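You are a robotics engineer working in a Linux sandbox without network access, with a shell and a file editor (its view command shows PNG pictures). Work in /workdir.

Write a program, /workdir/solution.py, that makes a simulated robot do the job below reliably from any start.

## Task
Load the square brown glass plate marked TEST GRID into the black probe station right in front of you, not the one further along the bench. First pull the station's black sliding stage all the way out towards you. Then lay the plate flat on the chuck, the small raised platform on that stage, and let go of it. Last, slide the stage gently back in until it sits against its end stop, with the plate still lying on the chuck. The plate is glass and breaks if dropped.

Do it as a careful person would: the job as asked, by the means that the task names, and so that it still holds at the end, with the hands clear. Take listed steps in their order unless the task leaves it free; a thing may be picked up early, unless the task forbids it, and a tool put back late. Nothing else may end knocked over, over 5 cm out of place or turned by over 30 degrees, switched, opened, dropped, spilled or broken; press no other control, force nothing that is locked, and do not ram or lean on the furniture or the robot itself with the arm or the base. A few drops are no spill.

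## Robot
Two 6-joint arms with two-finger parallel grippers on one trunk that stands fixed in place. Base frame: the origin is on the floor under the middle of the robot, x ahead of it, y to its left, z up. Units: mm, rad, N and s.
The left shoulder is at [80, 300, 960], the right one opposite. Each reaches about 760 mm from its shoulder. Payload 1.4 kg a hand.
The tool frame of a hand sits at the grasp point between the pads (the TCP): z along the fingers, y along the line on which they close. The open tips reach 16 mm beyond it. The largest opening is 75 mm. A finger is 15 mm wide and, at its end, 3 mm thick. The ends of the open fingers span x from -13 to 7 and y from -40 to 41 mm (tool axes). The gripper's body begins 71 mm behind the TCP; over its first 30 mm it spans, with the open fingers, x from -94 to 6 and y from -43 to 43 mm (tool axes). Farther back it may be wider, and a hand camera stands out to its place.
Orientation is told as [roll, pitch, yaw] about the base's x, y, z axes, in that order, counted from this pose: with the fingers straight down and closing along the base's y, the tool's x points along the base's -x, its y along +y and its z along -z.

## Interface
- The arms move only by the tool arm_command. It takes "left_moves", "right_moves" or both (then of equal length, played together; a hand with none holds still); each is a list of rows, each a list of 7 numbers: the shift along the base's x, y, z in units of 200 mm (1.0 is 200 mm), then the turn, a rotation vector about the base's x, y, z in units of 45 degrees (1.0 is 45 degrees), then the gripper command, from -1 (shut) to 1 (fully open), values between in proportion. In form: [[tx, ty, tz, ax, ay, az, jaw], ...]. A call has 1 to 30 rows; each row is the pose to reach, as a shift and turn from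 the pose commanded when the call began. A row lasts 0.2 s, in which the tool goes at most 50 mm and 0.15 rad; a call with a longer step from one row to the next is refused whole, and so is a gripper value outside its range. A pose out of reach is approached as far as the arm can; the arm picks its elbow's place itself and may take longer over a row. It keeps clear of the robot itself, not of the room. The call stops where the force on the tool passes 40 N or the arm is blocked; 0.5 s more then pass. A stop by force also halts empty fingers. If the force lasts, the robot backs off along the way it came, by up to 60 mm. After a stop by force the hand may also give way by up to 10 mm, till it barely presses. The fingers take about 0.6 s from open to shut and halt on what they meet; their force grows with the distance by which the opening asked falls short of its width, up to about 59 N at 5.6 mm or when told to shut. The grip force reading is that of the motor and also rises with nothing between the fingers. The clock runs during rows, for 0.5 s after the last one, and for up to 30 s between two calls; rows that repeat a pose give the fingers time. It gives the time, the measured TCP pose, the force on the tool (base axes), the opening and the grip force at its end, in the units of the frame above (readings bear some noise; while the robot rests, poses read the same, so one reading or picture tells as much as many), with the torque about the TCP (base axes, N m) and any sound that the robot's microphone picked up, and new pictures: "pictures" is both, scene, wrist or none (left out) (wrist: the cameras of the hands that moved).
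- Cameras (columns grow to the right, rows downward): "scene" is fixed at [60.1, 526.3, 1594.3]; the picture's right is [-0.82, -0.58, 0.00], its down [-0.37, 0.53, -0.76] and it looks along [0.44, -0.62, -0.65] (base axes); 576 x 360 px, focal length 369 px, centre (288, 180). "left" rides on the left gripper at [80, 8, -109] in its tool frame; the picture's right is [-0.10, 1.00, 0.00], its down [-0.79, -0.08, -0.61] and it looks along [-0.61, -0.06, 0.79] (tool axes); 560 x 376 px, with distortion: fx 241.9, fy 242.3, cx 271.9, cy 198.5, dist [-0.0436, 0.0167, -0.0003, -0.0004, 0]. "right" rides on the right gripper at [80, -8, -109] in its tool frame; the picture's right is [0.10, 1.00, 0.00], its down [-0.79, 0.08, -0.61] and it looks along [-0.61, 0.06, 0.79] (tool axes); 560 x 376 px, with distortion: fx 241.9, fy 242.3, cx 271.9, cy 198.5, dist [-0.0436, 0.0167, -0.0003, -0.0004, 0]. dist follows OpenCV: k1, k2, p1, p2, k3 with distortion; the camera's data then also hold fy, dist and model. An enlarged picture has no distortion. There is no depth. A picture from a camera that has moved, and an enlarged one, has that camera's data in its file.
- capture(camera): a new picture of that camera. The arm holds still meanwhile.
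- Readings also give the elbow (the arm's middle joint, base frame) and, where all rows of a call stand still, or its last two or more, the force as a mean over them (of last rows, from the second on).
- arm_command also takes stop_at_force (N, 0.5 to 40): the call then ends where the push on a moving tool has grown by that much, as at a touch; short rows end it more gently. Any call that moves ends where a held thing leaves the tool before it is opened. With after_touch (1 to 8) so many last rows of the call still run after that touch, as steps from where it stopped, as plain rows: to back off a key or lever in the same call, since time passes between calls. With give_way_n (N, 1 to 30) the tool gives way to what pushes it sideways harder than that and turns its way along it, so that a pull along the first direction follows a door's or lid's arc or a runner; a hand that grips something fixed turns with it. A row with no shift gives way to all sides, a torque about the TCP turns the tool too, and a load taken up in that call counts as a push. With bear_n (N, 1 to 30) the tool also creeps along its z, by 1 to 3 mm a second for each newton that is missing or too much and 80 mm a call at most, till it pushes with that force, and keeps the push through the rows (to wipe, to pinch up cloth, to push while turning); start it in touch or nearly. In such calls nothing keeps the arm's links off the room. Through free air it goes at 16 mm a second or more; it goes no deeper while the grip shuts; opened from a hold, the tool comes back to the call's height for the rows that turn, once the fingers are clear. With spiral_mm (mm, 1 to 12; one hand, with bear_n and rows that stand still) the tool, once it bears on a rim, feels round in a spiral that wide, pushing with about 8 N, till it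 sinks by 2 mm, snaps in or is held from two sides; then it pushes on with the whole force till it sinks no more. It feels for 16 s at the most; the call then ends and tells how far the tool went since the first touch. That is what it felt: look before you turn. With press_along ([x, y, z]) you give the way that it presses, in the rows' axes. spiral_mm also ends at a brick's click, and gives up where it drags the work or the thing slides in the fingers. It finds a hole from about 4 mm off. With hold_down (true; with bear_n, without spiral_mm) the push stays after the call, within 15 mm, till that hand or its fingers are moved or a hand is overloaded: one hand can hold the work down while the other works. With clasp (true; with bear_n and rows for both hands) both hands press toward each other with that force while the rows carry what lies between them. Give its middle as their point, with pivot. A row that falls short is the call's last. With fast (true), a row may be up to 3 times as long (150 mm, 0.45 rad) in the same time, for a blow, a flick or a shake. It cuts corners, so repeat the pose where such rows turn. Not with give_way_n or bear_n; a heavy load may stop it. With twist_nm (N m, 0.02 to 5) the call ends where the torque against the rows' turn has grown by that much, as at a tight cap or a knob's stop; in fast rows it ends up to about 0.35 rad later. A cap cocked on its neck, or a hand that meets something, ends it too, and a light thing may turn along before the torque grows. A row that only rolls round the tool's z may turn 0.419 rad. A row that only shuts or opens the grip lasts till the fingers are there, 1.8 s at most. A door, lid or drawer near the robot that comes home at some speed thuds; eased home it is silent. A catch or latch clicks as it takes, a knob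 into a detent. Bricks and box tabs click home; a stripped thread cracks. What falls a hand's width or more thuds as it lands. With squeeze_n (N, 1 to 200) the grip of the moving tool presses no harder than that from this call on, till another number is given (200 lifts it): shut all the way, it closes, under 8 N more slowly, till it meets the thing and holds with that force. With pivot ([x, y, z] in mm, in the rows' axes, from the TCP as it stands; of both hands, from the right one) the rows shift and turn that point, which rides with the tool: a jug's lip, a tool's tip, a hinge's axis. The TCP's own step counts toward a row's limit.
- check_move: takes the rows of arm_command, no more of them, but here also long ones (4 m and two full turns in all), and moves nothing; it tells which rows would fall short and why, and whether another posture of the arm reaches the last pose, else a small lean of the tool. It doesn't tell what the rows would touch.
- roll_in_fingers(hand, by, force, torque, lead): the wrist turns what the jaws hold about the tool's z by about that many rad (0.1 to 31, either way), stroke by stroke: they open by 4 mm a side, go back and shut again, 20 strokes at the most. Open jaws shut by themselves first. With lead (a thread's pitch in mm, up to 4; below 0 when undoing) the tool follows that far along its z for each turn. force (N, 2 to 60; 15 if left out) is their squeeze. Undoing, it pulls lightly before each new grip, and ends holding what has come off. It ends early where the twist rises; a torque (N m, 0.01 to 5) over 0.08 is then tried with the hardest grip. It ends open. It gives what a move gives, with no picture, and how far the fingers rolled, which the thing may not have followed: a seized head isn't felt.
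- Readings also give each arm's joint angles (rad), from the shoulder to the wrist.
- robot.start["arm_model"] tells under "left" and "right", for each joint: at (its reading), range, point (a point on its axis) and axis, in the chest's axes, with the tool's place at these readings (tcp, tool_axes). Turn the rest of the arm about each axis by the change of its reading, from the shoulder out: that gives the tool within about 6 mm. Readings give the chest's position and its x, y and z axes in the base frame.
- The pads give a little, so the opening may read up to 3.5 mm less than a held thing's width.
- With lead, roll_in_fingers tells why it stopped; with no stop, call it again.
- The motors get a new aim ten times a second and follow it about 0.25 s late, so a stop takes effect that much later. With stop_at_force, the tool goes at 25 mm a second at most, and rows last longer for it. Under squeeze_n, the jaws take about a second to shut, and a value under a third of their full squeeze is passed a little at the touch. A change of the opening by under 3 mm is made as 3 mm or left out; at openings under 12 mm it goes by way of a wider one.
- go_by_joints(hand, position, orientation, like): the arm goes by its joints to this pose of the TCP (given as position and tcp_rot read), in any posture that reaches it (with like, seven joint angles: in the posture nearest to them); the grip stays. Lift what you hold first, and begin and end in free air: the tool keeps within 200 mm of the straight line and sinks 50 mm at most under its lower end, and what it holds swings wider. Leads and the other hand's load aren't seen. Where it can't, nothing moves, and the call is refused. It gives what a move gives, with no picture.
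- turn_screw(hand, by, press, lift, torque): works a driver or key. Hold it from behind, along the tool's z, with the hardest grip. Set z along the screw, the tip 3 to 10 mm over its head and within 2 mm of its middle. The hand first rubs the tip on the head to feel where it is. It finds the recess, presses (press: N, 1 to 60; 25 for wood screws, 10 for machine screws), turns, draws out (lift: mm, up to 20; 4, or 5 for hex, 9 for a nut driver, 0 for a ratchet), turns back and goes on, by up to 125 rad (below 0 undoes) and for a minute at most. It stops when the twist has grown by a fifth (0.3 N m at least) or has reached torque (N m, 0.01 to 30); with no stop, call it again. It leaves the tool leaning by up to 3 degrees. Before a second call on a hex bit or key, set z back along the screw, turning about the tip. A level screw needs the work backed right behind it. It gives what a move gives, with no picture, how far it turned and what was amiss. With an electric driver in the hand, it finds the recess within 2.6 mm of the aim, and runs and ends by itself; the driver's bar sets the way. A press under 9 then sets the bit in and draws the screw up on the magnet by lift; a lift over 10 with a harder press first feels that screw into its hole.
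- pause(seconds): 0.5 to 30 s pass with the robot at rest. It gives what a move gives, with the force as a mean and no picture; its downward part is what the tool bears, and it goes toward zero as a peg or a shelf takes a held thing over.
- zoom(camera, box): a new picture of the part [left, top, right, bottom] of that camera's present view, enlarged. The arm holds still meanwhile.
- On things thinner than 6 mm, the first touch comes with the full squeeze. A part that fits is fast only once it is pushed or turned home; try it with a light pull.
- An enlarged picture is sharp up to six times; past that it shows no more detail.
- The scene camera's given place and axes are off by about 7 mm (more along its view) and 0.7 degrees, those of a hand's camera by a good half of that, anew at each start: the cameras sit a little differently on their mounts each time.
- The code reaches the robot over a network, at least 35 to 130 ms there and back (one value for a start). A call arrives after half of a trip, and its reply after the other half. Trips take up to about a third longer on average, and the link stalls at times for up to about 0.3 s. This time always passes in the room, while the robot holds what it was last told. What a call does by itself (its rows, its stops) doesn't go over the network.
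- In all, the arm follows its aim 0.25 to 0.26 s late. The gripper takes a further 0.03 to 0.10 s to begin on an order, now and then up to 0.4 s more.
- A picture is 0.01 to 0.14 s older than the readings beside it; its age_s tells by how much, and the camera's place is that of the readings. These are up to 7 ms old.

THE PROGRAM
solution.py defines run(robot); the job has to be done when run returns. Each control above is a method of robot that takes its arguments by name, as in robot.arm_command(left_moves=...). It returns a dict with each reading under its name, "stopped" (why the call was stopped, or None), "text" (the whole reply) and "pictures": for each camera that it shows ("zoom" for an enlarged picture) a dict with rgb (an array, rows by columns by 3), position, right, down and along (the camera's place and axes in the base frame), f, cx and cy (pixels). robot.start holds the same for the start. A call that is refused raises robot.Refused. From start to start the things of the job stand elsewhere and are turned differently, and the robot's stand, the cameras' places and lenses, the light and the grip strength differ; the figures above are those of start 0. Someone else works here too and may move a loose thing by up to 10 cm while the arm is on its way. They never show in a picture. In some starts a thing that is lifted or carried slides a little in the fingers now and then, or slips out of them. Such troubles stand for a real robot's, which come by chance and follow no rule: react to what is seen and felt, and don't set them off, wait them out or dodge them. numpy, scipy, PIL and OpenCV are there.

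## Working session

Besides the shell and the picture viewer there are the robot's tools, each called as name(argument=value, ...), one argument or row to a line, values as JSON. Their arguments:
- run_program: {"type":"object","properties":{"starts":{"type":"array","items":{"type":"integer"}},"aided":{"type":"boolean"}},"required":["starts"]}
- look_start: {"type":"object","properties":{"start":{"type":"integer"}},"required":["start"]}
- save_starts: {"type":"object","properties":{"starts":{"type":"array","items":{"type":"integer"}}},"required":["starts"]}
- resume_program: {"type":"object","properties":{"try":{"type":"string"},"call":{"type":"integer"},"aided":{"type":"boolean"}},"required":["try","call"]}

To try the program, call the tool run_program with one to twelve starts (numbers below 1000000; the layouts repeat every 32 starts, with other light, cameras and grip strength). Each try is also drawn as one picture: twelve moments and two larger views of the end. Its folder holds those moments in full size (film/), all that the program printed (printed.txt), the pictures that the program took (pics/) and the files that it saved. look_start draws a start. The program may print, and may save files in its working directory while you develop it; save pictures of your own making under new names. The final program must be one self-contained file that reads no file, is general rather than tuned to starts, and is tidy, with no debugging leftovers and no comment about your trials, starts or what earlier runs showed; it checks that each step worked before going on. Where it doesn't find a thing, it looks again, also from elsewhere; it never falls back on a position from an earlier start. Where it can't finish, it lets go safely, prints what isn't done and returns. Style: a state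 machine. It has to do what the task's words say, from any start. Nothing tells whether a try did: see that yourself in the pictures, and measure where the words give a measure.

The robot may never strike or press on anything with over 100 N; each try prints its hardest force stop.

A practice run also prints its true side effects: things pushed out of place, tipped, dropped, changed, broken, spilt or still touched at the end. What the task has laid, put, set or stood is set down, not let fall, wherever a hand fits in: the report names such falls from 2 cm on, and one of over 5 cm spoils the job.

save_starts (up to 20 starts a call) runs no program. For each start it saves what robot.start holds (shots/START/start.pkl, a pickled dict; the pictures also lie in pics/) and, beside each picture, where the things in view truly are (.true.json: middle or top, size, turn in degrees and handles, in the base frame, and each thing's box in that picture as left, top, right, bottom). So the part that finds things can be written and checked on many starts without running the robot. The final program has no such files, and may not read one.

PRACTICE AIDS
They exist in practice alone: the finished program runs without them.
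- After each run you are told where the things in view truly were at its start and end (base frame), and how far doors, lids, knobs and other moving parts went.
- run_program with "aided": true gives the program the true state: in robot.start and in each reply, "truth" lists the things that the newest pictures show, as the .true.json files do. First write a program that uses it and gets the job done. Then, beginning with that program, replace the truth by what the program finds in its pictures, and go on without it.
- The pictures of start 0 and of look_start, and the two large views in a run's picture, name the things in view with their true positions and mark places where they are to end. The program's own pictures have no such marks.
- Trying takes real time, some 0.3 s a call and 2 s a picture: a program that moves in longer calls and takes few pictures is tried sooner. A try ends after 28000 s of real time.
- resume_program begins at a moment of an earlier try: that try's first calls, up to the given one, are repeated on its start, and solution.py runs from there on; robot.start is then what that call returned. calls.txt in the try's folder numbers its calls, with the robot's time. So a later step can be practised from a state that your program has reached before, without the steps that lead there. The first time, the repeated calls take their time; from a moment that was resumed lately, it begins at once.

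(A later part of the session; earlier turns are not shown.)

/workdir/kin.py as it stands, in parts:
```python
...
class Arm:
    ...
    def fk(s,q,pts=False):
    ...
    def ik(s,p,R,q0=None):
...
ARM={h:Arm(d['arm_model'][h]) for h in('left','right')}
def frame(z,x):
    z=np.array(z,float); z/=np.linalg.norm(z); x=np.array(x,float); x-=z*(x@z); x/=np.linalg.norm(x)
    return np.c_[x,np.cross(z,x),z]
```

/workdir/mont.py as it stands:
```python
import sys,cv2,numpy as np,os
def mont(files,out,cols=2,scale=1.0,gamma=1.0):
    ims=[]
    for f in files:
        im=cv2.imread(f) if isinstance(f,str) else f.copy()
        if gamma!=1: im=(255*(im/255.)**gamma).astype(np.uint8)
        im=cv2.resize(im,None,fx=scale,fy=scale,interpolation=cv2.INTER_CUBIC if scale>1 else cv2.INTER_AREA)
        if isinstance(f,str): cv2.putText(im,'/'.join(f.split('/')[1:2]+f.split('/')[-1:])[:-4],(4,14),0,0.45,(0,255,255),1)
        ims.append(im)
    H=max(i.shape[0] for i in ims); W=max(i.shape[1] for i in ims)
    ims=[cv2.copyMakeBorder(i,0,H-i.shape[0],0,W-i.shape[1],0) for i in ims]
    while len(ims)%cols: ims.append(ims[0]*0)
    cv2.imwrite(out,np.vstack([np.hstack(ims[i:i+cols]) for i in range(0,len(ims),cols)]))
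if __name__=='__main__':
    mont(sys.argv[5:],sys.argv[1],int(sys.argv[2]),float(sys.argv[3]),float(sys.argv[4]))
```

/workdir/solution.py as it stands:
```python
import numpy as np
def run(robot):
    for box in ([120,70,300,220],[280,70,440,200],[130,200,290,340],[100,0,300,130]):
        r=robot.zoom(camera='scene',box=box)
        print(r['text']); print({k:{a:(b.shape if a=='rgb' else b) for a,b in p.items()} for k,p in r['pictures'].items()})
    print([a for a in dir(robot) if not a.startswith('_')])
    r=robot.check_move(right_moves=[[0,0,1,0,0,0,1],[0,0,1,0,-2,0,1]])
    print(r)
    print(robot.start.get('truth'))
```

View /workdir/v/a.png

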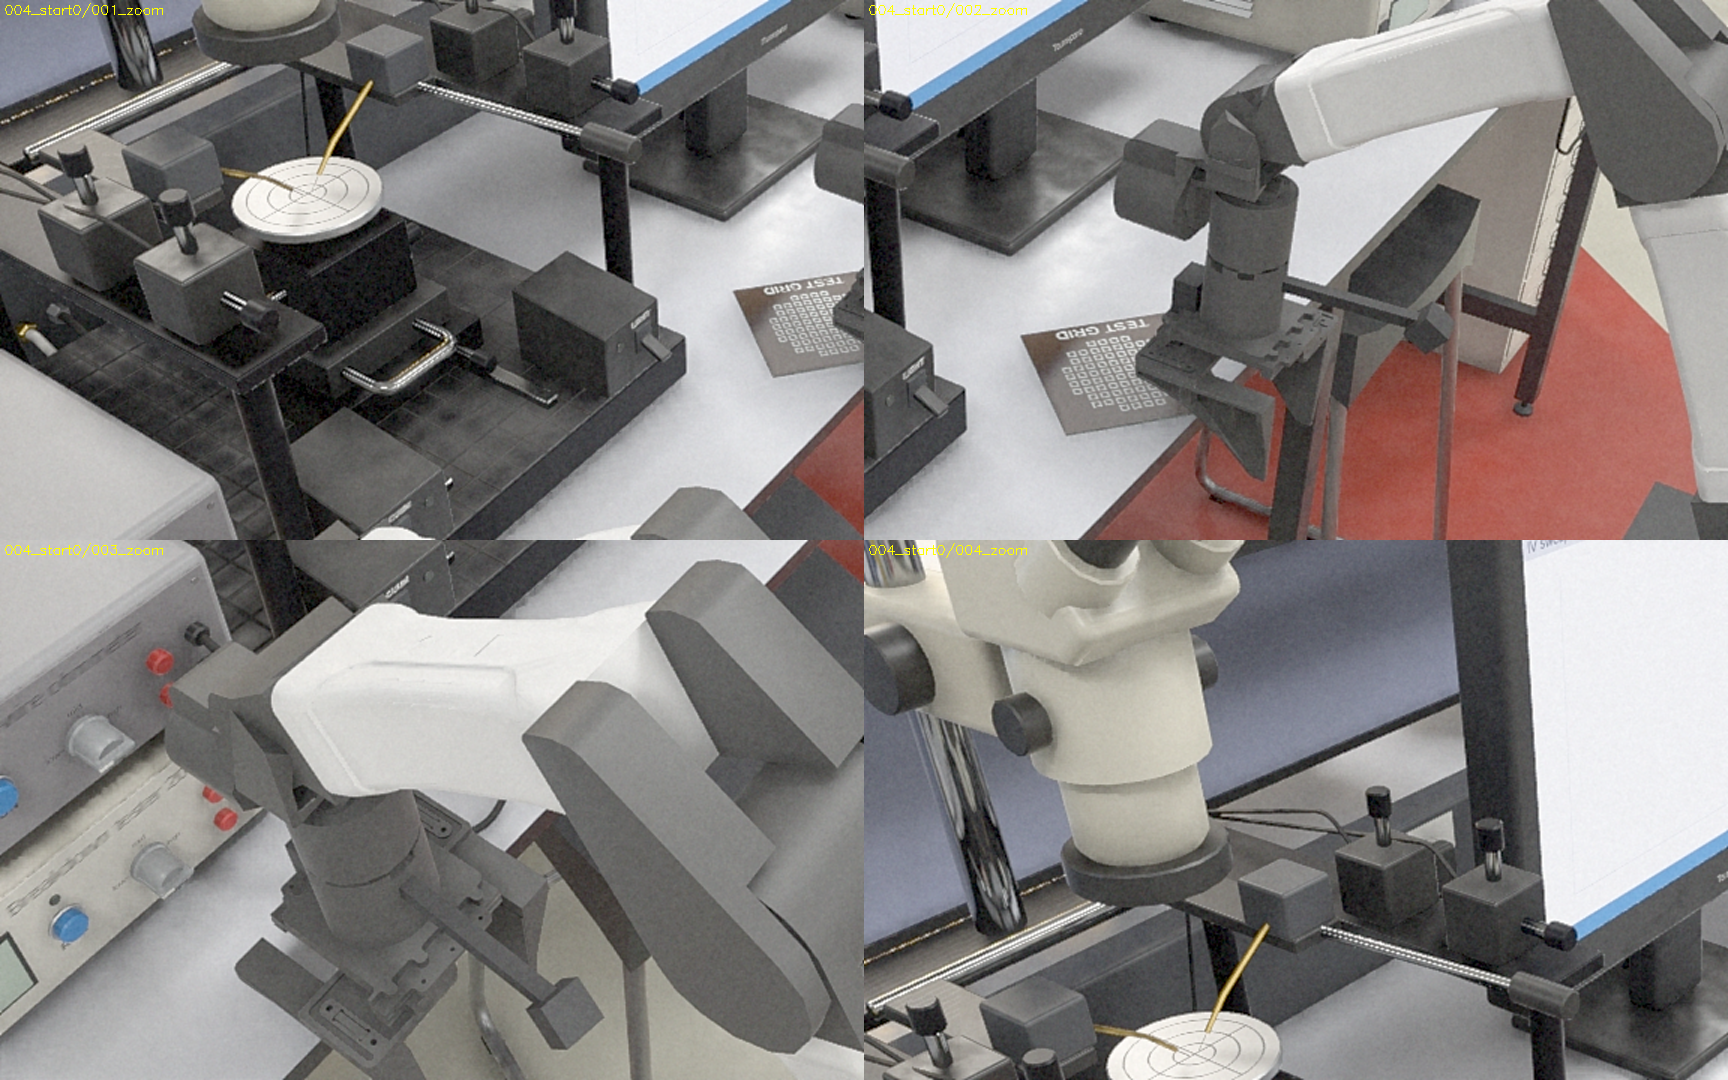

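View /workdir/runs/004_start0/film.png

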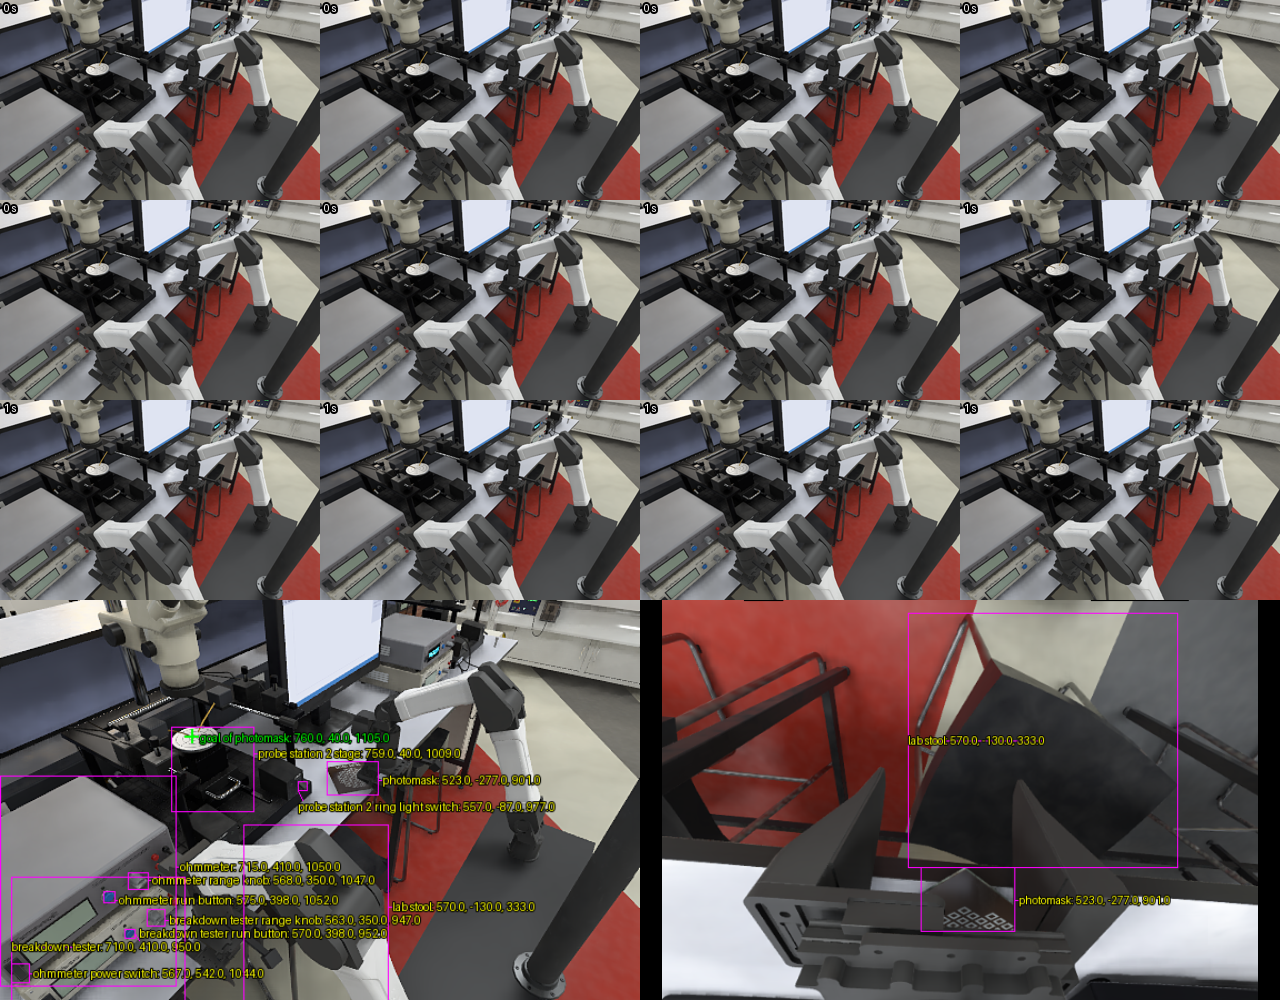

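```bash
cd /workdir; cat > aik.py <<'EOF'
from kin import *
import numpy as np
# analytic IK on the nominal arm
L1=np.hypot(118.8,235.8); 
def nominal(h):
    A=ARM[h]; q=A.at.copy(); q[:]=[0,0,0,np.pi/2,0,np.pi/2,0]
    return A.fk(q,True)
if __name__=='__main__':
    np.set_printoptions(precision=2,suppress=True,linewidth=200)
    for h in ARM: print(h,*nominal(h),sep='\n')
EOF
python3 aik.py
cat > t2.py <<'EOF'
from kin import *
np.set_printoptions(precision=2,suppress=True,linewidth=200)
def margin(h,p,R):
    best=(-9,None)
    A=ARM[h]
    th=np.arctan2(p[1]-A.pt[0][1],p[0]-60)*(1 if h=='right' else -1)
    for q0 in ([th,.7,0,2.,-1,1.57,1.5],[th,.7,0,2.,-1,1.57,-1.5]):
        q,e=A.ik(np.array(p,float),R,q0)
        m=np.min(np.minimum(q-A.rng[:,0],A.rng[:,1]-q)[A.idx]) if e<0.5 else -e/200
        if m>best[0]: best=(m,q)
    return best
yaws=[-60,-45,-30,-15,0,15,30,45,60]
for h,ys in(('right',[-600,-500,-400,-200,-100]),('left',[-400,-300,-250,-200,-150,-100])):
  for sg in(1,-1):
    for x in(405,455):
      print(h,'sg',sg,'x',x,yaws)
      for y in ys:
        o=[]
        for yaw in yaws:
            z=[np.cos(np.radians(yaw)),np.sin(np.radians(yaw)),0]
            o.append(margin(h,[x,y,901],frame(z,sg*np.cross([0,0,1],z)))[0])
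        print('   ',y,np.array(o))
EOF
time python3 t2.py
```

```text
left
[ 565.24  300.02 1239.99]
[[-0. -0.  1.]
 [ 0.  1.  0.]
 [-1.  0. -0.]]
[[  60.    300.    919.1 ]
 [  80.    299.98  960.  ]
 [  80.    299.98  960.  ]
 [  80.05  299.97 1224.04]
 [ 325.02  299.99 1283.96]
 [ 399.    300.05 1323.42]
 [ 434.32  300.05 1283.95]]
right
[ 565.26 -299.96 1240.02]
[[ 0. -0.  1.]
 [-0.  1. -0.]
 [-1. -0.  0.]]
[[  60.   -300.    919.1 ]
 [  80.   -300.    960.  ]
 [  80.   -300.    960.  ]
 [  79.99 -300.02 1224.04]
 [ 324.98 -299.99 1283.99]
 [ 398.89 -300.   1323.48]
 [ 434.28 -300.05 1284.08]]
right sg 1 x 405 [-60, -45, -30, -15, 0, 15, 30, 45, 60]
    -600 [-0.09 -0.09 -0.06 -0.01  0.11  0.17 -0.04 -0.25 -0.46]
    -500 [-0.13 -0.16 -0.15 -0.11 -0.05 -0.    0.05 -0.11 -0.3 ]
    -400 [-0.1  -0.17 -0.2  -0.19 -0.14 -0.08 -0.02 -0.01 -0.14]
    -200 [-0.11 -0.01 -0.08 -0.16 -0.2  -0.19 -0.15 -0.09 -0.03]
    -100 [-0.28 -0.11 -0.01 -0.07 -0.13 -0.16 -0.15 -0.11 -0.05]
right sg 1 x 455 [-60, -45, -30, -15, 0, 15, 30, 45, 60]
    -600 [-0.04 -0.04 -0.01  0.07  0.19  0.27  0.02 -0.18 -0.42]
    -500 [-0.08 -0.11 -0.11 -0.07 -0.02  0.08  0.15 -0.05 -0.26]
    -400 [-0.06 -0.12 -0.15 -0.15 -0.11 -0.05  0.    0.07 -0.1 ]
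    -200 [-0.1  -0.01 -0.07 -0.13 -0.15 -0.14 -0.1  -0.04  0.01]
    -100 [-0.29 -0.09 -0.01 -0.05 -0.1  -0.12 -0.1  -0.05  0.  ]
right sg -1 x 405 [-60, -45, -30, -15, 0, 15, 30, 45, 60]
    -600 [-0.03 -0.08 -0.1  -0.08 -0.04 -0.   -0.07 -0.3  -0.47]
    -500 [-0.05 -0.11 -0.15 -0.16 -0.13 -0.07 -0.01 -0.11 -0.28]
    -400 [-0.03 -0.09 -0.15 -0.19 -0.2  -0.16 -0.08 -0.01 -0.11]
    -200 [-0.14 -0.01 -0.02 -0.08 -0.14 -0.19 -0.2  -0.17 -0.1 ]
    -100 [-0.3  -0.11  0.05 -0.   -0.05 -0.11 -0.15 -0.16 -0.13]
right sg -1 x 455 [-60, -45, -30, -15, 0, 15, 30, 45, 60]
    -600 [ 0.07 -0.01 -0.04 -0.04 -0.01  0.07  0.03 -0.22 -0.46]
    -500 [ 0.   -0.05 -0.1  -0.11 -0.1  -0.05 -0.01 -0.09 -0.29]
    -400 [ 0.01 -0.04 -0.1  -0.14 -0.15 -0.13 -0.07 -0.01 -0.11]
    -200 [-0.1   0.07  0.   -0.05 -0.11 -0.15 -0.15 -0.12 -0.06]
    -100 [-0.26 -0.05  0.15  0.08 -0.02 -0.07 -0.11 -0.11 -0.08]
left sg 1 x 405 [-60, -45, -30, -15, 0, 15, 30, 45, 60]
    -400 [-0.06 -0.16 -0.29 -0.44 -0.6  -0.77 -0.94 -1.11 -1.28]
    -300 [ 0.49  0.49  0.49 -0.07 -0.23 -0.4  -0.57 -0.74 -0.95]
    -250 [ 0.42  0.49  0.49  0.49 -0.05 -0.22 -0.39 -0.59 -0.82]
    -200 [ 0.28  0.34  0.44  0.49  0.28 -0.04 -0.24 -0.48 -0.73]
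    -150 [ 0.14  0.19  0.29  0.42  0.31  0.05 -0.18 -0.43 -0.67]
    -100 [ 0.02  0.06  0.14  0.26  0.35  0.09 -0.13 -0.37 -0.62]
left sg 1 x 455 [-60, -45, -30, -15, 0, 15, 30, 45, 60]
    -400 [-0.16 -0.24 -0.36 -0.5  -0.66 -0.82 -0.99 -1.16 -1.33]
    -300 [ 0.49  0.49  0.49 -0.13 -0.29 -0.46 -0.63 -0.8  -0.98]
    -250 [ 0.49  0.49  0.49  0.49 -0.11 -0.28 -0.45 -0.62 -0.82]
    -200 [ 0.37  0.42  0.49  0.49  0.36 -0.11 -0.27 -0.47 -0.7 ]
    -150 [ 0.24  0.28  0.36  0.49  0.4   0.13 -0.12 -0.37 -0.61]
    -100 [ 0.12  0.15  0.22  0.34  0.44  0.17 -0.07 -0.31 -0.56]
left sg -1 x 405 [-60, -45, -30, -15, 0, 15, 30, 45, 60]
    -400 [-0.03 -0.01 -0.06 -0.17 -0.3  -0.45 -0.61 -0.78 -0.98]
    -300 [ 0.49  0.49  0.49  0.49  0.28 -0.07 -0.28 -0.53 -0.78]
    -250 [ 0.44  0.4   0.42  0.49  0.3   0.01 -0.24 -0.49 -0.74]
    -200 [ 0.31  0.27  0.28  0.34  0.34  0.04 -0.21 -0.46 -0.71]
    -150 [ 0.19  0.14  0.14  0.2   0.29  0.07 -0.18 -0.43 -0.68]
    -100 [ 0.09  0.03  0.02  0.06  0.15  0.11 -0.15 -0.39 -0.64]
left sg -1 x 455 [-60, -45, -30, -15, 0, 15, 30, 45, 60]
    -400 [-0.15 -0.12 -0.16 -0.24 -0.36 -0.51 -0.66 -0.82 -1.01]
    -300 [ 0.49  0.49  0.49  0.49  0.36 -0.13 -0.3  -0.51 -0.74]
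    -250 [ 0.49  0.49  0.49  0.49  0.39  0.09 -0.17 -0.42 -0.68]
    -200 [ 0.42  0.37  0.37  0.42  0.43  0.12 -0.14 -0.39 -0.64]
    -150 [ 0.31  0.25  0.24  0.28  0.36  0.16 -0.11 -0.35 -0.6 ]
    -100 [ 0.22  0.15  0.12  0.15  0.23  0.21 -0.07 -0.31 -0.56]
real	0m13.480s
user	0m13.603s
sys	0m0.043s
```

```bash
cd /workdir; cat > lib0.py <<'EOF'
import numpy as np, pickle, cv2
from scipy.spatial.transform import Rotation as Rot
np.set_printoptions(precision=2,suppress=True,linewidth=200)
R0=np.diag([-1.,1,-1])
def rpy2R(r): return Rot.from_euler('xyz',r).as_matrix()@R0
def frame(z,x):
    z=np.array(z,float); z/=np.linalg.norm(z); x=np.array(x,float); x-=z*(x@z); x/=np.linalg.norm(x)
    return np.c_[x,np.cross(z,x),z]
def ypr(yaw,pitch,roll):
    """fingers heading yaw, pitched down by pitch, roll 0 = camera under, +90 = camera left (deg)"""
    return Rot.from_euler('ZYX',[yaw,pitch,roll],degrees=True).as_matrix()@np.array([[0,0,1.],[0,1,0],[-1,0,0]])
LOG=[]
class Hand:
    def __init__(s,robot,side):
        s.r=robot; s.side=side; s.last=robot.start
        s.p,s.R=s.meas(); s.jaw=1.0
    def meas(s): return np.array(s.last[s.side+'_position']),rpy2R(s.last[s.side+'_tcp_rot'])
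    def go(s,p=None,R=None,jaw=None,step=40.,rstep=0.13,hold=0,pic=None,tag='',**kw):
        p=s.p if p is None else np.array(p,float); R=s.R if R is None else R
        if jaw is not None: s.jaw=jaw
        while True:
            dp=p-s.p; dr=Rot.from_matrix(R@s.R.T).as_rotvec()
            n=max(1,int(np.ceil(max(np.linalg.norm(dp)/step,np.linalg.norm(dr)/rstep))))
            m=min(n,30-hold)
            rows=[list(dp*k/n/200)+list(dr*k/n/(np.pi/4))+[s.jaw] for k in range(1,m+1)]
            if m==n: rows+=[rows[-1]]*hold
            a={s.side+'_moves':[[float(v) for v in r] for r in rows]}
            if pic and m==n: a['pictures']=pic
            s.last=s.r.arm_command(**a,**kw)
            s.p=s.p+dp*m/n; s.R=Rot.from_rotvec(dr*m/n).as_matrix()@s.R
            mp,mR=s.meas()
            print(tag,s.side,'t %.1f'%s.last['time_s'],'cmd',s.p,'err',mp-s.p,np.degrees(Rot.from_matrix(mR@s.R.T).as_rotvec()),'F',s.last[s.side+'_ft_force'],'gap',s.last[s.side+'_finger_gap'],'stop',s.last['stopped'])
            LOG.append(dict(s.last,tag=tag,side=s.side,cmd=(s.p.copy(),s.R.copy())))
            if m==n or s.last['stopped']: return s.last
def save(): pickle.dump(LOG,open('log.pkl','wb'))
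EOF
cat > t3.py <<'EOF'
from kin import *
from lib0 import ypr
np.set_printoptions(precision=2,suppress=True,linewidth=200)
print(ypr(0,90,0),ypr(0,0,90))
def chk(h,L):
    q=None
    for p,o in L:
        q,e=ARM[h].ik(np.array(p,float),ypr(*o),q); P=ARM[h].fk(q,True)[2]
        print(h,p,o,q,'%.1f'%e,'wrist',P[4].round(),P[5].round())
chk('right',[([380,-300,1000],(0,80,0)),([400,-300,1080],(0,60,0)),([430,-300,1150],(0,55,0)),([430,-250,1150],(10,55,60)),([430,-350,1150],(-10,55,-60)),([420,-150,1150],(35,30,0)),([420,-100,1250],(30,30,0)),([420,-50,1200],(30,20,-90)),([420,-50,1100],(30,20,-90)),([420,-150,1100],(40,20,-90)),([400,-250,1100],(0,40,-90))])
chk('left',[([380,280,1000],(0,70,0)),([400,200,1100],(-20,30,0)),([420,100,1200],(-15,25,0)),([420,50,1100],(0,20,0)),([420,50,1100],(0,20,90)),([450,50,1150],(0,40,90)),([450,100,1110],(-10,0,90)),([350,-150,1000],(-25,0,90)),([350,-200,920],(-25,0,90))])
EOF
python3 t3.py
```

```text
[[-1.  0.  0.]
 [ 0.  1.  0.]
 [-0.  0. -1.]] [[ 0.  0.  1.]
 [ 1.  0.  0.]
 [-0.  1.  0.]]
right [380, -300, 1000] (0, 80, 0) [-0.    0.19  0.    1.52  1.26  1.57 -0.  ] 0.0 wrist [ 382. -300. 1244.] [ 433. -300. 1178.]
right [400, -300, 1080] (0, 60, 0) [-0.    0.    0.    1.46  1.16  1.57 -0.  ] 0.0 wrist [ 318. -300. 1310.] [ 389. -300. 1266.]
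right [430, -300, 1150] (0, 55, 0) [-0.    0.18  0.    0.98  1.37  1.57 -0.  ] 0.0 wrist [ 328. -300. 1372.] [ 403. -300. 1334.]
right [430, -250, 1150] (10, 55, 60) [-0.    0.1   0.    1.14  1.3   1.47  0.9 ] 0.0 wrist [ 318. -301. 1360.] [ 393. -301. 1321.]
right [430, -350, 1150] (-10, 55, -60) [ 0.    0.1   0.    1.13  1.3   1.67 -0.9 ] 0.0 wrist [ 319. -299. 1360.] [ 393. -299. 1321.]
right [420, -150, 1150] (35, 30, 0) [ 0.3  -0.18  0.    1.63  0.67  1.3  -0.16] 0.0 wrist [ 260. -239. 1310.] [ 340. -214. 1305.]
right [420, -100, 1250] (30, 30, 0) [ 0.5   0.14  0.    0.84  1.12  1.55 -0.01] 0.0 wrist [ 258. -192. 1408.] [ 332. -152. 1405.]
right [420, -50, 1200] (30, 20, -90) [ 0.8  -0.16  0.    1.72  0.37  1.83 -1.47] 0.0 wrist [ 215. -140. 1283.] [ 272.  -80. 1294.]
right [420, -50, 1100] (30, 20, -90) [ 0.8  -0.18  0.    2.14 -0.02  1.83 -1.47] 0.0 wrist [ 215. -140. 1183.] [ 272.  -80. 1194.]
right [420, -150, 1100] (40, 20, -90) [ 0.37 -0.44  0.    2.31  0.07  1.27 -1.68] 0.0 wrist [ 208. -242. 1183.] [ 285. -211. 1194.]
right [400, -250, 1100] (0, 40, -90) [ 0.42 -0.35  0.    1.96  0.7   1.89 -1.29] 0.0 wrist [ 223. -228. 1257.] [ 297. -195. 1236.]
left [380, 280, 1000] (0, 70, 0) [0.07 0.03 0.   1.71 1.05 1.59 0.06] 0.0 wrist [ 339.  282. 1241.] [ 401.  278. 1185.]
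left [400, 200, 1100] (-20, 30, 0) [ 0.25 -0.38  0.    1.98  0.5   1.49 -0.05] 0.0 wrist [ 223.  258. 1258.] [ 305.  237. 1255.]
left [420, 100, 1200] (-15, 25, 0) [ 0.62 -0.09  0.    1.4   0.72  1.89  0.16] 0.0 wrist [ 238.  173. 1343.] [ 307.  124. 1345.]
left [420, 50, 1100] (0, 20, 0) [ 0.85 -0.02  0.    1.79  0.3   2.36  0.37] 0.0 wrist [ 236.   99. 1234.] [ 291.   36. 1233.]
left [420, 50, 1100] (0, 20, 90) [ 0.96  0.09  0.    1.82  0.22  2.45 -1.11] 0.0 wrist [ 228.   57. 1197.] [ 276.  -11. 1190.]
left [450, 50, 1150] (0, 40, 90) [ 0.84  0.4   0.    0.96  1.12  2.18 -0.95] 0.0 wrist [ 292.   40. 1315.] [ 343.  -17. 1281.]
left [450, 100, 1110] (-10, 0, 90) [ 0.78 -0.05  0.    2.33 -0.71  2.17 -1.57] 0.0 wrist [ 226.  137. 1110.] [ 279.   86. 1150.]
left [350, -150, 1000] (-25, 0, 90) [ 1.29  0.64  0.    1.92 -0.99  2.42 -1.57] 0.0 wrist [ 160.  -48. 1000.] [ 181. -120. 1040.]
left [350, -200, 920] (-25, 0, 90) [ 1.32  0.99  0.    1.65 -1.07  2.45 -1.57] 0.0 wrist [162. -98. 920.] [ 181. -170.  960.]
```

```bash
cd /workdir; cat > e1.py <<'EOF'
def run(robot):
    L=Hand(robot,'left'); Rr=Hand(robot,'right')
    for p,o in [([370,-300,1000],(0,80,0)),([400,-300,1080],(0,60,0)),([430,-300,1150],(0,55,0)),([430,-250,1150],(10,55,60)),([430,-350,1150],(-10,55,-60)),([400,-250,1100],(0,40,-90)),([420,-150,1100],(40,20,-90)),([420,-50,1100],(30,20,-90)),([420,-50,1200],(30,20,-90)),([420,-100,1250],(30,30,0)),([420,-150,1150],(35,30,0)),([400,-350,1080],(0,60,0))]:
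        Rr.go(p,ypr(*o),pic='wrist',hold=2)
    for p,o in [([370,280,1000],(0,70,0)),([400,200,1100],(-20,30,0)),([420,100,1200],(-15,25,0)),([420,50,1100],(0,20,0)),([420,50,1100],(0,20,90)),([450,50,1150],(0,40,90)),([450,100,1110],(-10,0,90)),([350,-100,1000],(-25,0,90)),([350,-200,905],(-25,0,90))]:
        L.go(p,ypr(*o),pic='both',hold=2)
    save()
EOF
cat lib0.py e1.py > solution.py
```

```text
(no output)
```

run_program(
  starts=[0],
  aided=true,
)

```text
start 0: the program ran to its end; ended at 45 s after 21 calls; force stops 0; side effects: none; picture: runs/005_start0/film.png
truly, at the start (base frame, mm): probe station 2 stage middle [759.0, 40.0, 1009.0], slid to 0.0 (shut 0.0, open 190.0); photomask middle [523.0, -277.0, 901.0], turned 50.0 degrees; probe station 2 chuck top [760.0, 40.0, 1105.0], turned -90.0 degrees; breakdown tester lead middle [511.0, 217.0, 918.0]; breakdown tester range knob middle [563.0, 350.0, 947.0], turned to 0.0 degrees (shut 0.0, open 180.0); breakdown tester run button middle [570.0, 398.0, 952.0], slid to -0.0 (shut 0.0, open 4.0); ohmmeter range knob middle [568.0, 350.0, 1047.0], turned to 0.0 degrees (shut 0.0, open 180.0); ohmmeter run button middle [575.0, 398.0, 1052.0], slid to -0.0 (shut 0.0, open 4.0); probe station 2 ring light switch middle [557.0, -87.0, 977.0], turned to -0.0 degrees (shut 0.0, open 50.0); ohmmeter power switch middle [567.0, 542.0, 1044.0], turned to -0.0 degrees (shut 0.0, open 50.0); breakdown tester middle [710.0, 410.0, 950.0], turned -90.0 degrees; ohmmeter middle [715.0, 410.0, 1050.0], turned -90.0 degrees; lab stool middle [570.0, -130.0, 333.0], turned -110.0 degrees
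truly, at the end (base frame, mm): probe station 2 stage middle [759.0, 40.0, 1009.0], slid to 0.0 (shut 0.0, open 190.0); photomask middle [523.0, -277.0, 901.0], turned 50.0 degrees; probe station 2 chuck top [760.0, 40.0, 1105.0], turned -90.0 degrees; probe station 2 ring light switch middle [557.0, -87.0, 977.0], turned to -0.0 degrees (shut 0.0, open 50.0); computer monitor middle [770.0, -465.0, 1133.0], turned -90.0 degrees; probe station 2 vacuum switch middle [557.0, 165.0, 977.0], turned to -0.0 degrees (shut 0.0, open 50.0); lab stool middle [570.0, -130.0, 333.0], turned -110.0 degrees; breakdown tester lead middle [511.0, 217.0, 918.0]
truly, parts that move: probe station 2 stage slides from 0 (shut) to 190 (open) mm: 0 at the start, 0 to 0 on the way, 0 at the end; breakdown tester range knob turns from 0 (shut) to 180 (open) degrees: 0 at the start, 0 to 0 on the way, 0 at the end; breakdown tester run button slides from 0 (shut) to 4 (open) mm: -0 at the start, -0 to -0 on the way, -0 at the end; ohmmeter range knob turns from 0 (shut) to 180 (open) degrees: 0 at the start, 0 to 0 on the way, 0 at the end; ohmmeter run button slides from 0 (shut) to 4 (open) mm: -0 at the start, -0 to -0 on the way, -0 at the end; probe station 2 ring light switch turns from 0 (shut) to 50 (open) degrees: -0 at the start, -0 to -0 on the way, -0 at the end; ohmmeter power switch turns from 0 (shut) to 50 (open) degrees: -0 at the start, -0 to -0 on the way, -0 at the end; probe station 2 vacuum switch turns from 0 (shut) to 50 (open) degrees: -0 at the start, -0 to -0 on the way, -0 at the end
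 right t 1.6 cmd [ 370. -300. 1000.] err [-1.   1.4 -5.1] [0.28 0.83 0.45] F [0.1, 0.0, -1.6] gap 75.1 stop None
 right t 3.2 cmd [ 400. -300. 1080.] err [-1.5  2.3 -4.6] [0.1  1.18 0.34] F [1.8, 0.5, -1.1] gap 75.1 stop None
 right t 4.6 cmd [ 430. -300. 1150.] err [-2.2  2.6 -0.8] [ 0.09 -0.29  0.35] F [-3.3, -0.3, -4.7] gap 75.1 stop None
 right t 7.0 cmd [ 430. -250. 1150.] err [ 0.   0.2 -2.1] [-0.38  0.61  0.16] F [0.7, 0.6, -0.7] gap 75.1 stop None
 right t 10.8 cmd [ 430. -350. 1150.] err [ 0.3  2.3 -3. ] [0.38 0.62 0.13] F [4.3, 0.1, 3.4] gap 75.1 stop None
 right t 13.0 cmd [ 400. -250. 1100.] err [ 1.   1.  -1.2] [ 0.29  0.5  -0.1 ] F [2.0, 0.6, 2.2] gap 75.1 stop None
 right t 15.2 cmd [ 420. -150. 1100.] err [-0.5  0.9  4.4] [ 0.13  0.02 -0.17] F [-0.9, 1.0, 1.8] gap 75.1 stop None
 right t 16.8 cmd [ 420.  -50. 1100.] err [-1.9 -1.3 -4. ] [-0.54  0.13  0.38] F [-1.5, -2.7, -1.1] gap 75.1 stop None
 right t 18.4 cmd [ 420.  -50. 1200.] err [ 0.5 -1.4  0.2] [ 0.28 -0.25  0.03] F [-3.0, -2.4, -3.1] gap 75.1 stop None
 right t 22.1 cmd [ 420. -100. 1250.] err [-0.4 -0.1  2. ] [-0.5  -0.62  0.22] F [-3.1, -1.1, -4.6] gap 75.1 stop None
 right t 23.7 cmd [ 420. -150. 1150.] err [-0.6  1.  -0.7] [-0.02  0.49 -0.35] F [1.8, 2.4, 3.2] gap 75.1 stop None
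 right t 26.1 cmd [ 400. -350. 1080.] err [-0.4  2.4 -1.8] [ 0.2  -0.37  0.23] F [-3.3, 0.7, -2.7] gap 75.1 stop None
 left t 27.7 cmd [ 370.  280. 1000.] err [3.5 0.8 1.9] [-0.21 -0.4   0.04] F [2.7, -1.2, 0.5] gap 75.1 stop None
 left t 29.9 cmd [ 400.  200. 1100.] err [0.6 2.7 0.4] [0.28 0.52 0.67] F [1.4, -0.1, 2.3] gap 75.1 stop None
 left t 31.7 cmd [ 420.  100. 1200.] err [1.3 0.8 1.1] [ 0.07 -0.11  0.02] F [-0.1, 1.0, -0.2] gap 75.1 stop None
 left t 33.3 cmd [ 420.   50. 1100.] err [0.3 0.1 4.3] [-0.04 -0.07  0.01] F [0.2, 1.4, 0.9] gap 75.1 stop None
 left t 36.9 cmd [ 420.   50. 1100.] err [1.7 1.2 3.8] [-0.92  0.1   0.1 ] F [1.6, 0.7, 1.2] gap 75.1 stop None
 left t 38.5 cmd [ 450.   50. 1150.] err [-1.2  1.8  3.1] [ 0.11 -0.71 -0.3 ] F [-3.7, 4.0, -5.0] gap 75.1 stop None
 left t 40.8 cmd [ 450.  100. 1110.] err [-0.6 -1.   5.6] [-0.67 -0.48  0.08] F [-0.3, -0.2, 2.3] gap 75.1 stop None
 left t 43.2 cmd [ 350. -100. 1000.] err [-3.6  0.   1.6] [-0.18 -0.12  0.01] F [-0.7, 1.6, 1.0] gap 75.1 stop None
 left t 44.6 cmd [ 350. -200.  905.] err [-1.4  5.4  5.7] [-0.87 -0.24 -0.16] F [-1.5, 8.1, 4.7] gap 75.1 stop None
```

```bash
cd /workdir; ls runs/005_start0 runs/005_start0/pics | tr '\n' ' '; python3 mont.py v/a.png 3 1.1 0.7 runs/005_start0/pics/0{01,02,03,04,05,06,07,08,09,10,11,12}_right.png;  python3 mont.py v/b.png 3 1.1 0.7 runs/005_start0/pics/0{13,14,15,16,17,18,19,20,21}_left.png runs/005_start0/pics/0{17,19,21}_scene.png; python3 -c "
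import pickle
L=pickle.load(open('runs/005_start0/log.pkl','rb'))
print(L[7]['text']); print(L[7]['truth'][:3]); print(L[7].keys())"
```

```text
runs/005_start0: calls.txt film film.png log.pkl pics printed.txt solution.py  runs/005_start0/pics: 000_left.json 000_left.png 000_right.json 000_right.png 000_scene.json 000_scene.png 001_right.json 001_right.png 002_right.json 002_right.png 003_right.json 003_right.png 004_right.json 004_right.png 006_right.json 006_right.png 007_right.json 007_right.png 009_right.json 009_right.png 010_right.json 010_right.png 011_right.json 011_right.png 013_right.json 013_right.png 014_right.json 014_right.png 016_right.json 016_right.png 017_left.json 017_left.png 017_scene.json 017_scene.png 018_left.json 018_left.png 018_scene.json 018_scene.png 019_left.json 019_left.png 019_scene.json 019_scene.png 020_left.json 020_left.png 020_scene.json 020_scene.png 021_left.json 021_left.png 021_scene.json 021_scene.png 022_left.json 022_left.png 022_scene.json 022_scene.png 023_left.json 023_left.png 023_scene.json 023_scene.png 024_left.json 024_left.png 024_scene.json 024_scene.png 025_left.json 025_left.png 025_scene.json 025_scene.png time_s: 16.8
left_position: [397.2, 299.3, 885.2]
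left_tcp_rot: [0.005, -0.002, -0.01]
left_ft_force: [-0.2, -0.3, 0.2]
left_mean force: [0.1, -0.05, 0.15]
left_torque: [0.01, -0.02, 0.02]
left_finger_gap: 75.1
left_finger_force: 0.0
left_joint angles: [0.005, 0.466, 0.0, 1.627, 1.047, 1.576, -0.005]
left_elbow: [199.0, 298.8, 1196.0]
right_position: [418.1, -51.3, 1096.0]
right_tcp_rot: [-1.215, 0.007, 2.101]
right_ft_force: [-1.5, -2.7, -1.1]
right_mean force: [-2.33, -3.25, -1.88]
right_torque: [-0.1, 0.08, 0.0]
right_finger_gap: 75.1
right_finger_force: 0.0
right_joint angles: [0.803, -0.185, 0.0, 2.152, -0.026, 1.829, -1.48]
right_elbow: [40.1, -321.1, 1218.9]
right joints allow a turn about the tool's z of: [3.491, -0.524]
chest position: [-0.0, 0.0, 960.0]
chest axes: [[1.0, 0.0, 0.0], [0.0, 1.0, 0.0], [0.0, 0.0, 1.0]]
[{'name': 'probe station 2 stage', 'centre': [759.0, 40.0, 1009.0], 'handles': [[660.0, 50.0, 1002.0]], 'moves': 'slides', 'axis': [-1.0, 0.0, 0.0], 'now': 0.0, 'shut_open': [0.0, 190.0]}, {'name': 'photomask', 'centre': [523.0, -277.0, 901.0], 'size': [127.0, 127.0, 2.0], 'yaw': 50.0, 'tilt': 0, 'foot_top_z': [900.0, 902.0]}, {'name': 'probe station 2 chuck', 'top': [760.0, 40.0, 1105.0], 'size': [104.0, 104.0], 'yaw': -90.0}]
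dict_keys(['stopped', 'text', 'time_s', 'left_position', 'left_tcp_rot', 'left_ft_force', 'left_mean force', 'left_torque', 'left_finger_gap', 'left_finger_force', 'left_joint angles', 'left_elbow', 'right_position', 'right_tcp_rot', 'right_ft_force', 'right_mean force', 'right_torque', 'right_finger_gap', 'right_finger_force', 'right_joint angles', 'right_elbow', "right joints allow a turn about the tool's z of", 'chest position', 'chest axes', 'truth', 'pictures', 'tag', 'side', 'cmd'])[ WARN:0@0.067] global loadsave.cpp:275 findDecoder imread_('runs/005_start0/pics/005_right.png'): can't open/read file: check file path/integrity
Traceback (most recent call last):
  File "/workdir/mont.py", line 15, in <module>
    mont(sys.argv[5:],sys.argv[1],int(sys.argv[2]),float(sys.argv[3]),float(sys.argv[4]))
    ~~~~^^^^^^^^^^^^^^^^^^^^^^^^^^^^^^^^^^^^^^^^^^^^^^^^^^^^^^^^^^^^^^^^^^^^^^^^^^^^^^^^^
  File "/workdir/mont.py", line 6, in mont
    if gamma!=1: im=(255*(im/255.)**gamma).astype(np.uint8)
                          ~~^~~~~
TypeError: unsupported operand type(s) for /: 'NoneType' and 'float'
[ WARN:0@0.006] global loadsave.cpp:275 findDecoder imread_('runs/005_start0/pics/013_left.png'): can't open/read file: check file path/integrity
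Traceback (most recent call last):
  File "/workdir/mont.py", line 15, in <module>
    mont(sys.argv[5:],sys.argv[1],int(sys.argv[2]),float(sys.argv[3]),float(sys.argv[4]))
    ~~~~^^^^^^^^^^^^^^^^^^^^^^^^^^^^^^^^^^^^^^^^^^^^^^^^^^^^^^^^^^^^^^^^^^^^^^^^^^^^^^^^^
  File "/workdir/mont.py", line 6, in mont
    if gamma!=1: im=(255*(im/255.)**gamma).astype(np.uint8)
                          ~~^~~~~
TypeError: unsupported operand type(s) for /: 'NoneType' and 'float'
```

View /workdir/v/a.png

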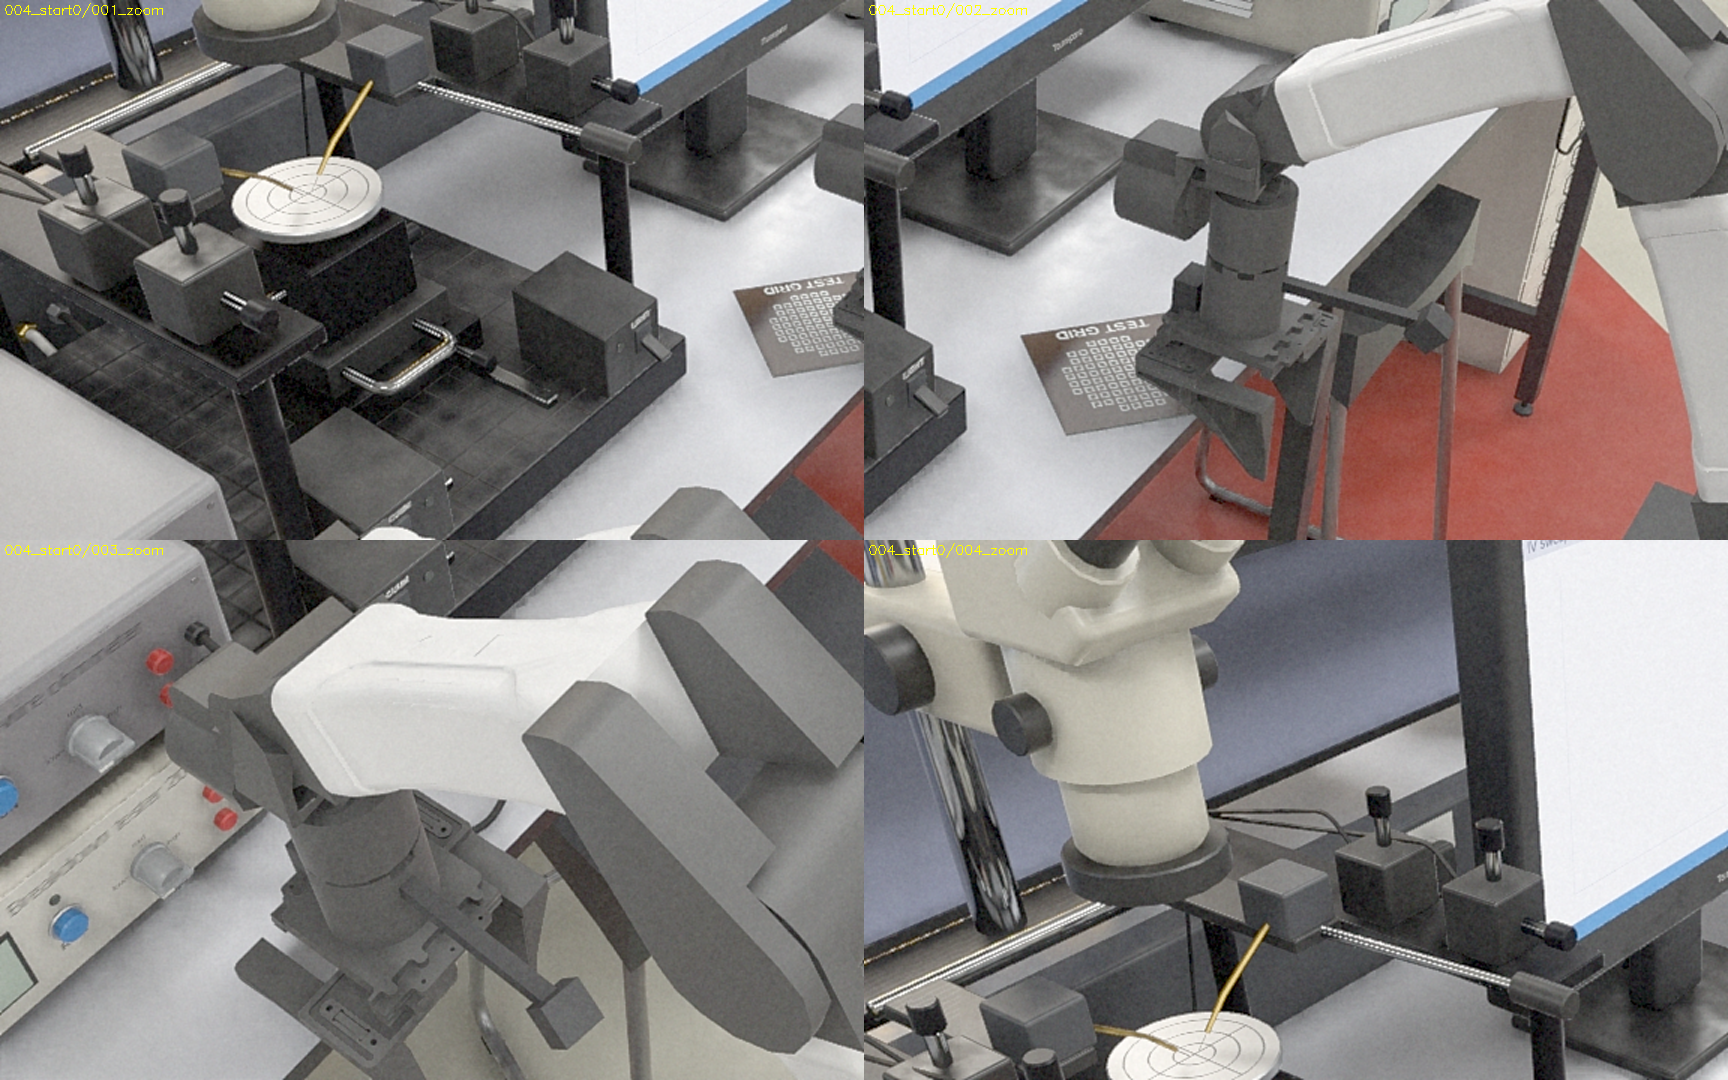

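View /workdir/v/b.png

```text
The path /workdir/v/b.png does not exist. Please provide a valid path.
```

```bash
cd /workdir; python3 mont.py v/a.png 3 1.1 0.7 $(ls runs/005_start0/pics/*_right.png | tail -12);  python3 mont.py v/b.png 3 1.1 0.7 $(ls runs/005_start0/pics/*_left.png | tail -9) runs/005_start0/pics/0{21,23,25}_scene.png
```

```text
(no output)
```

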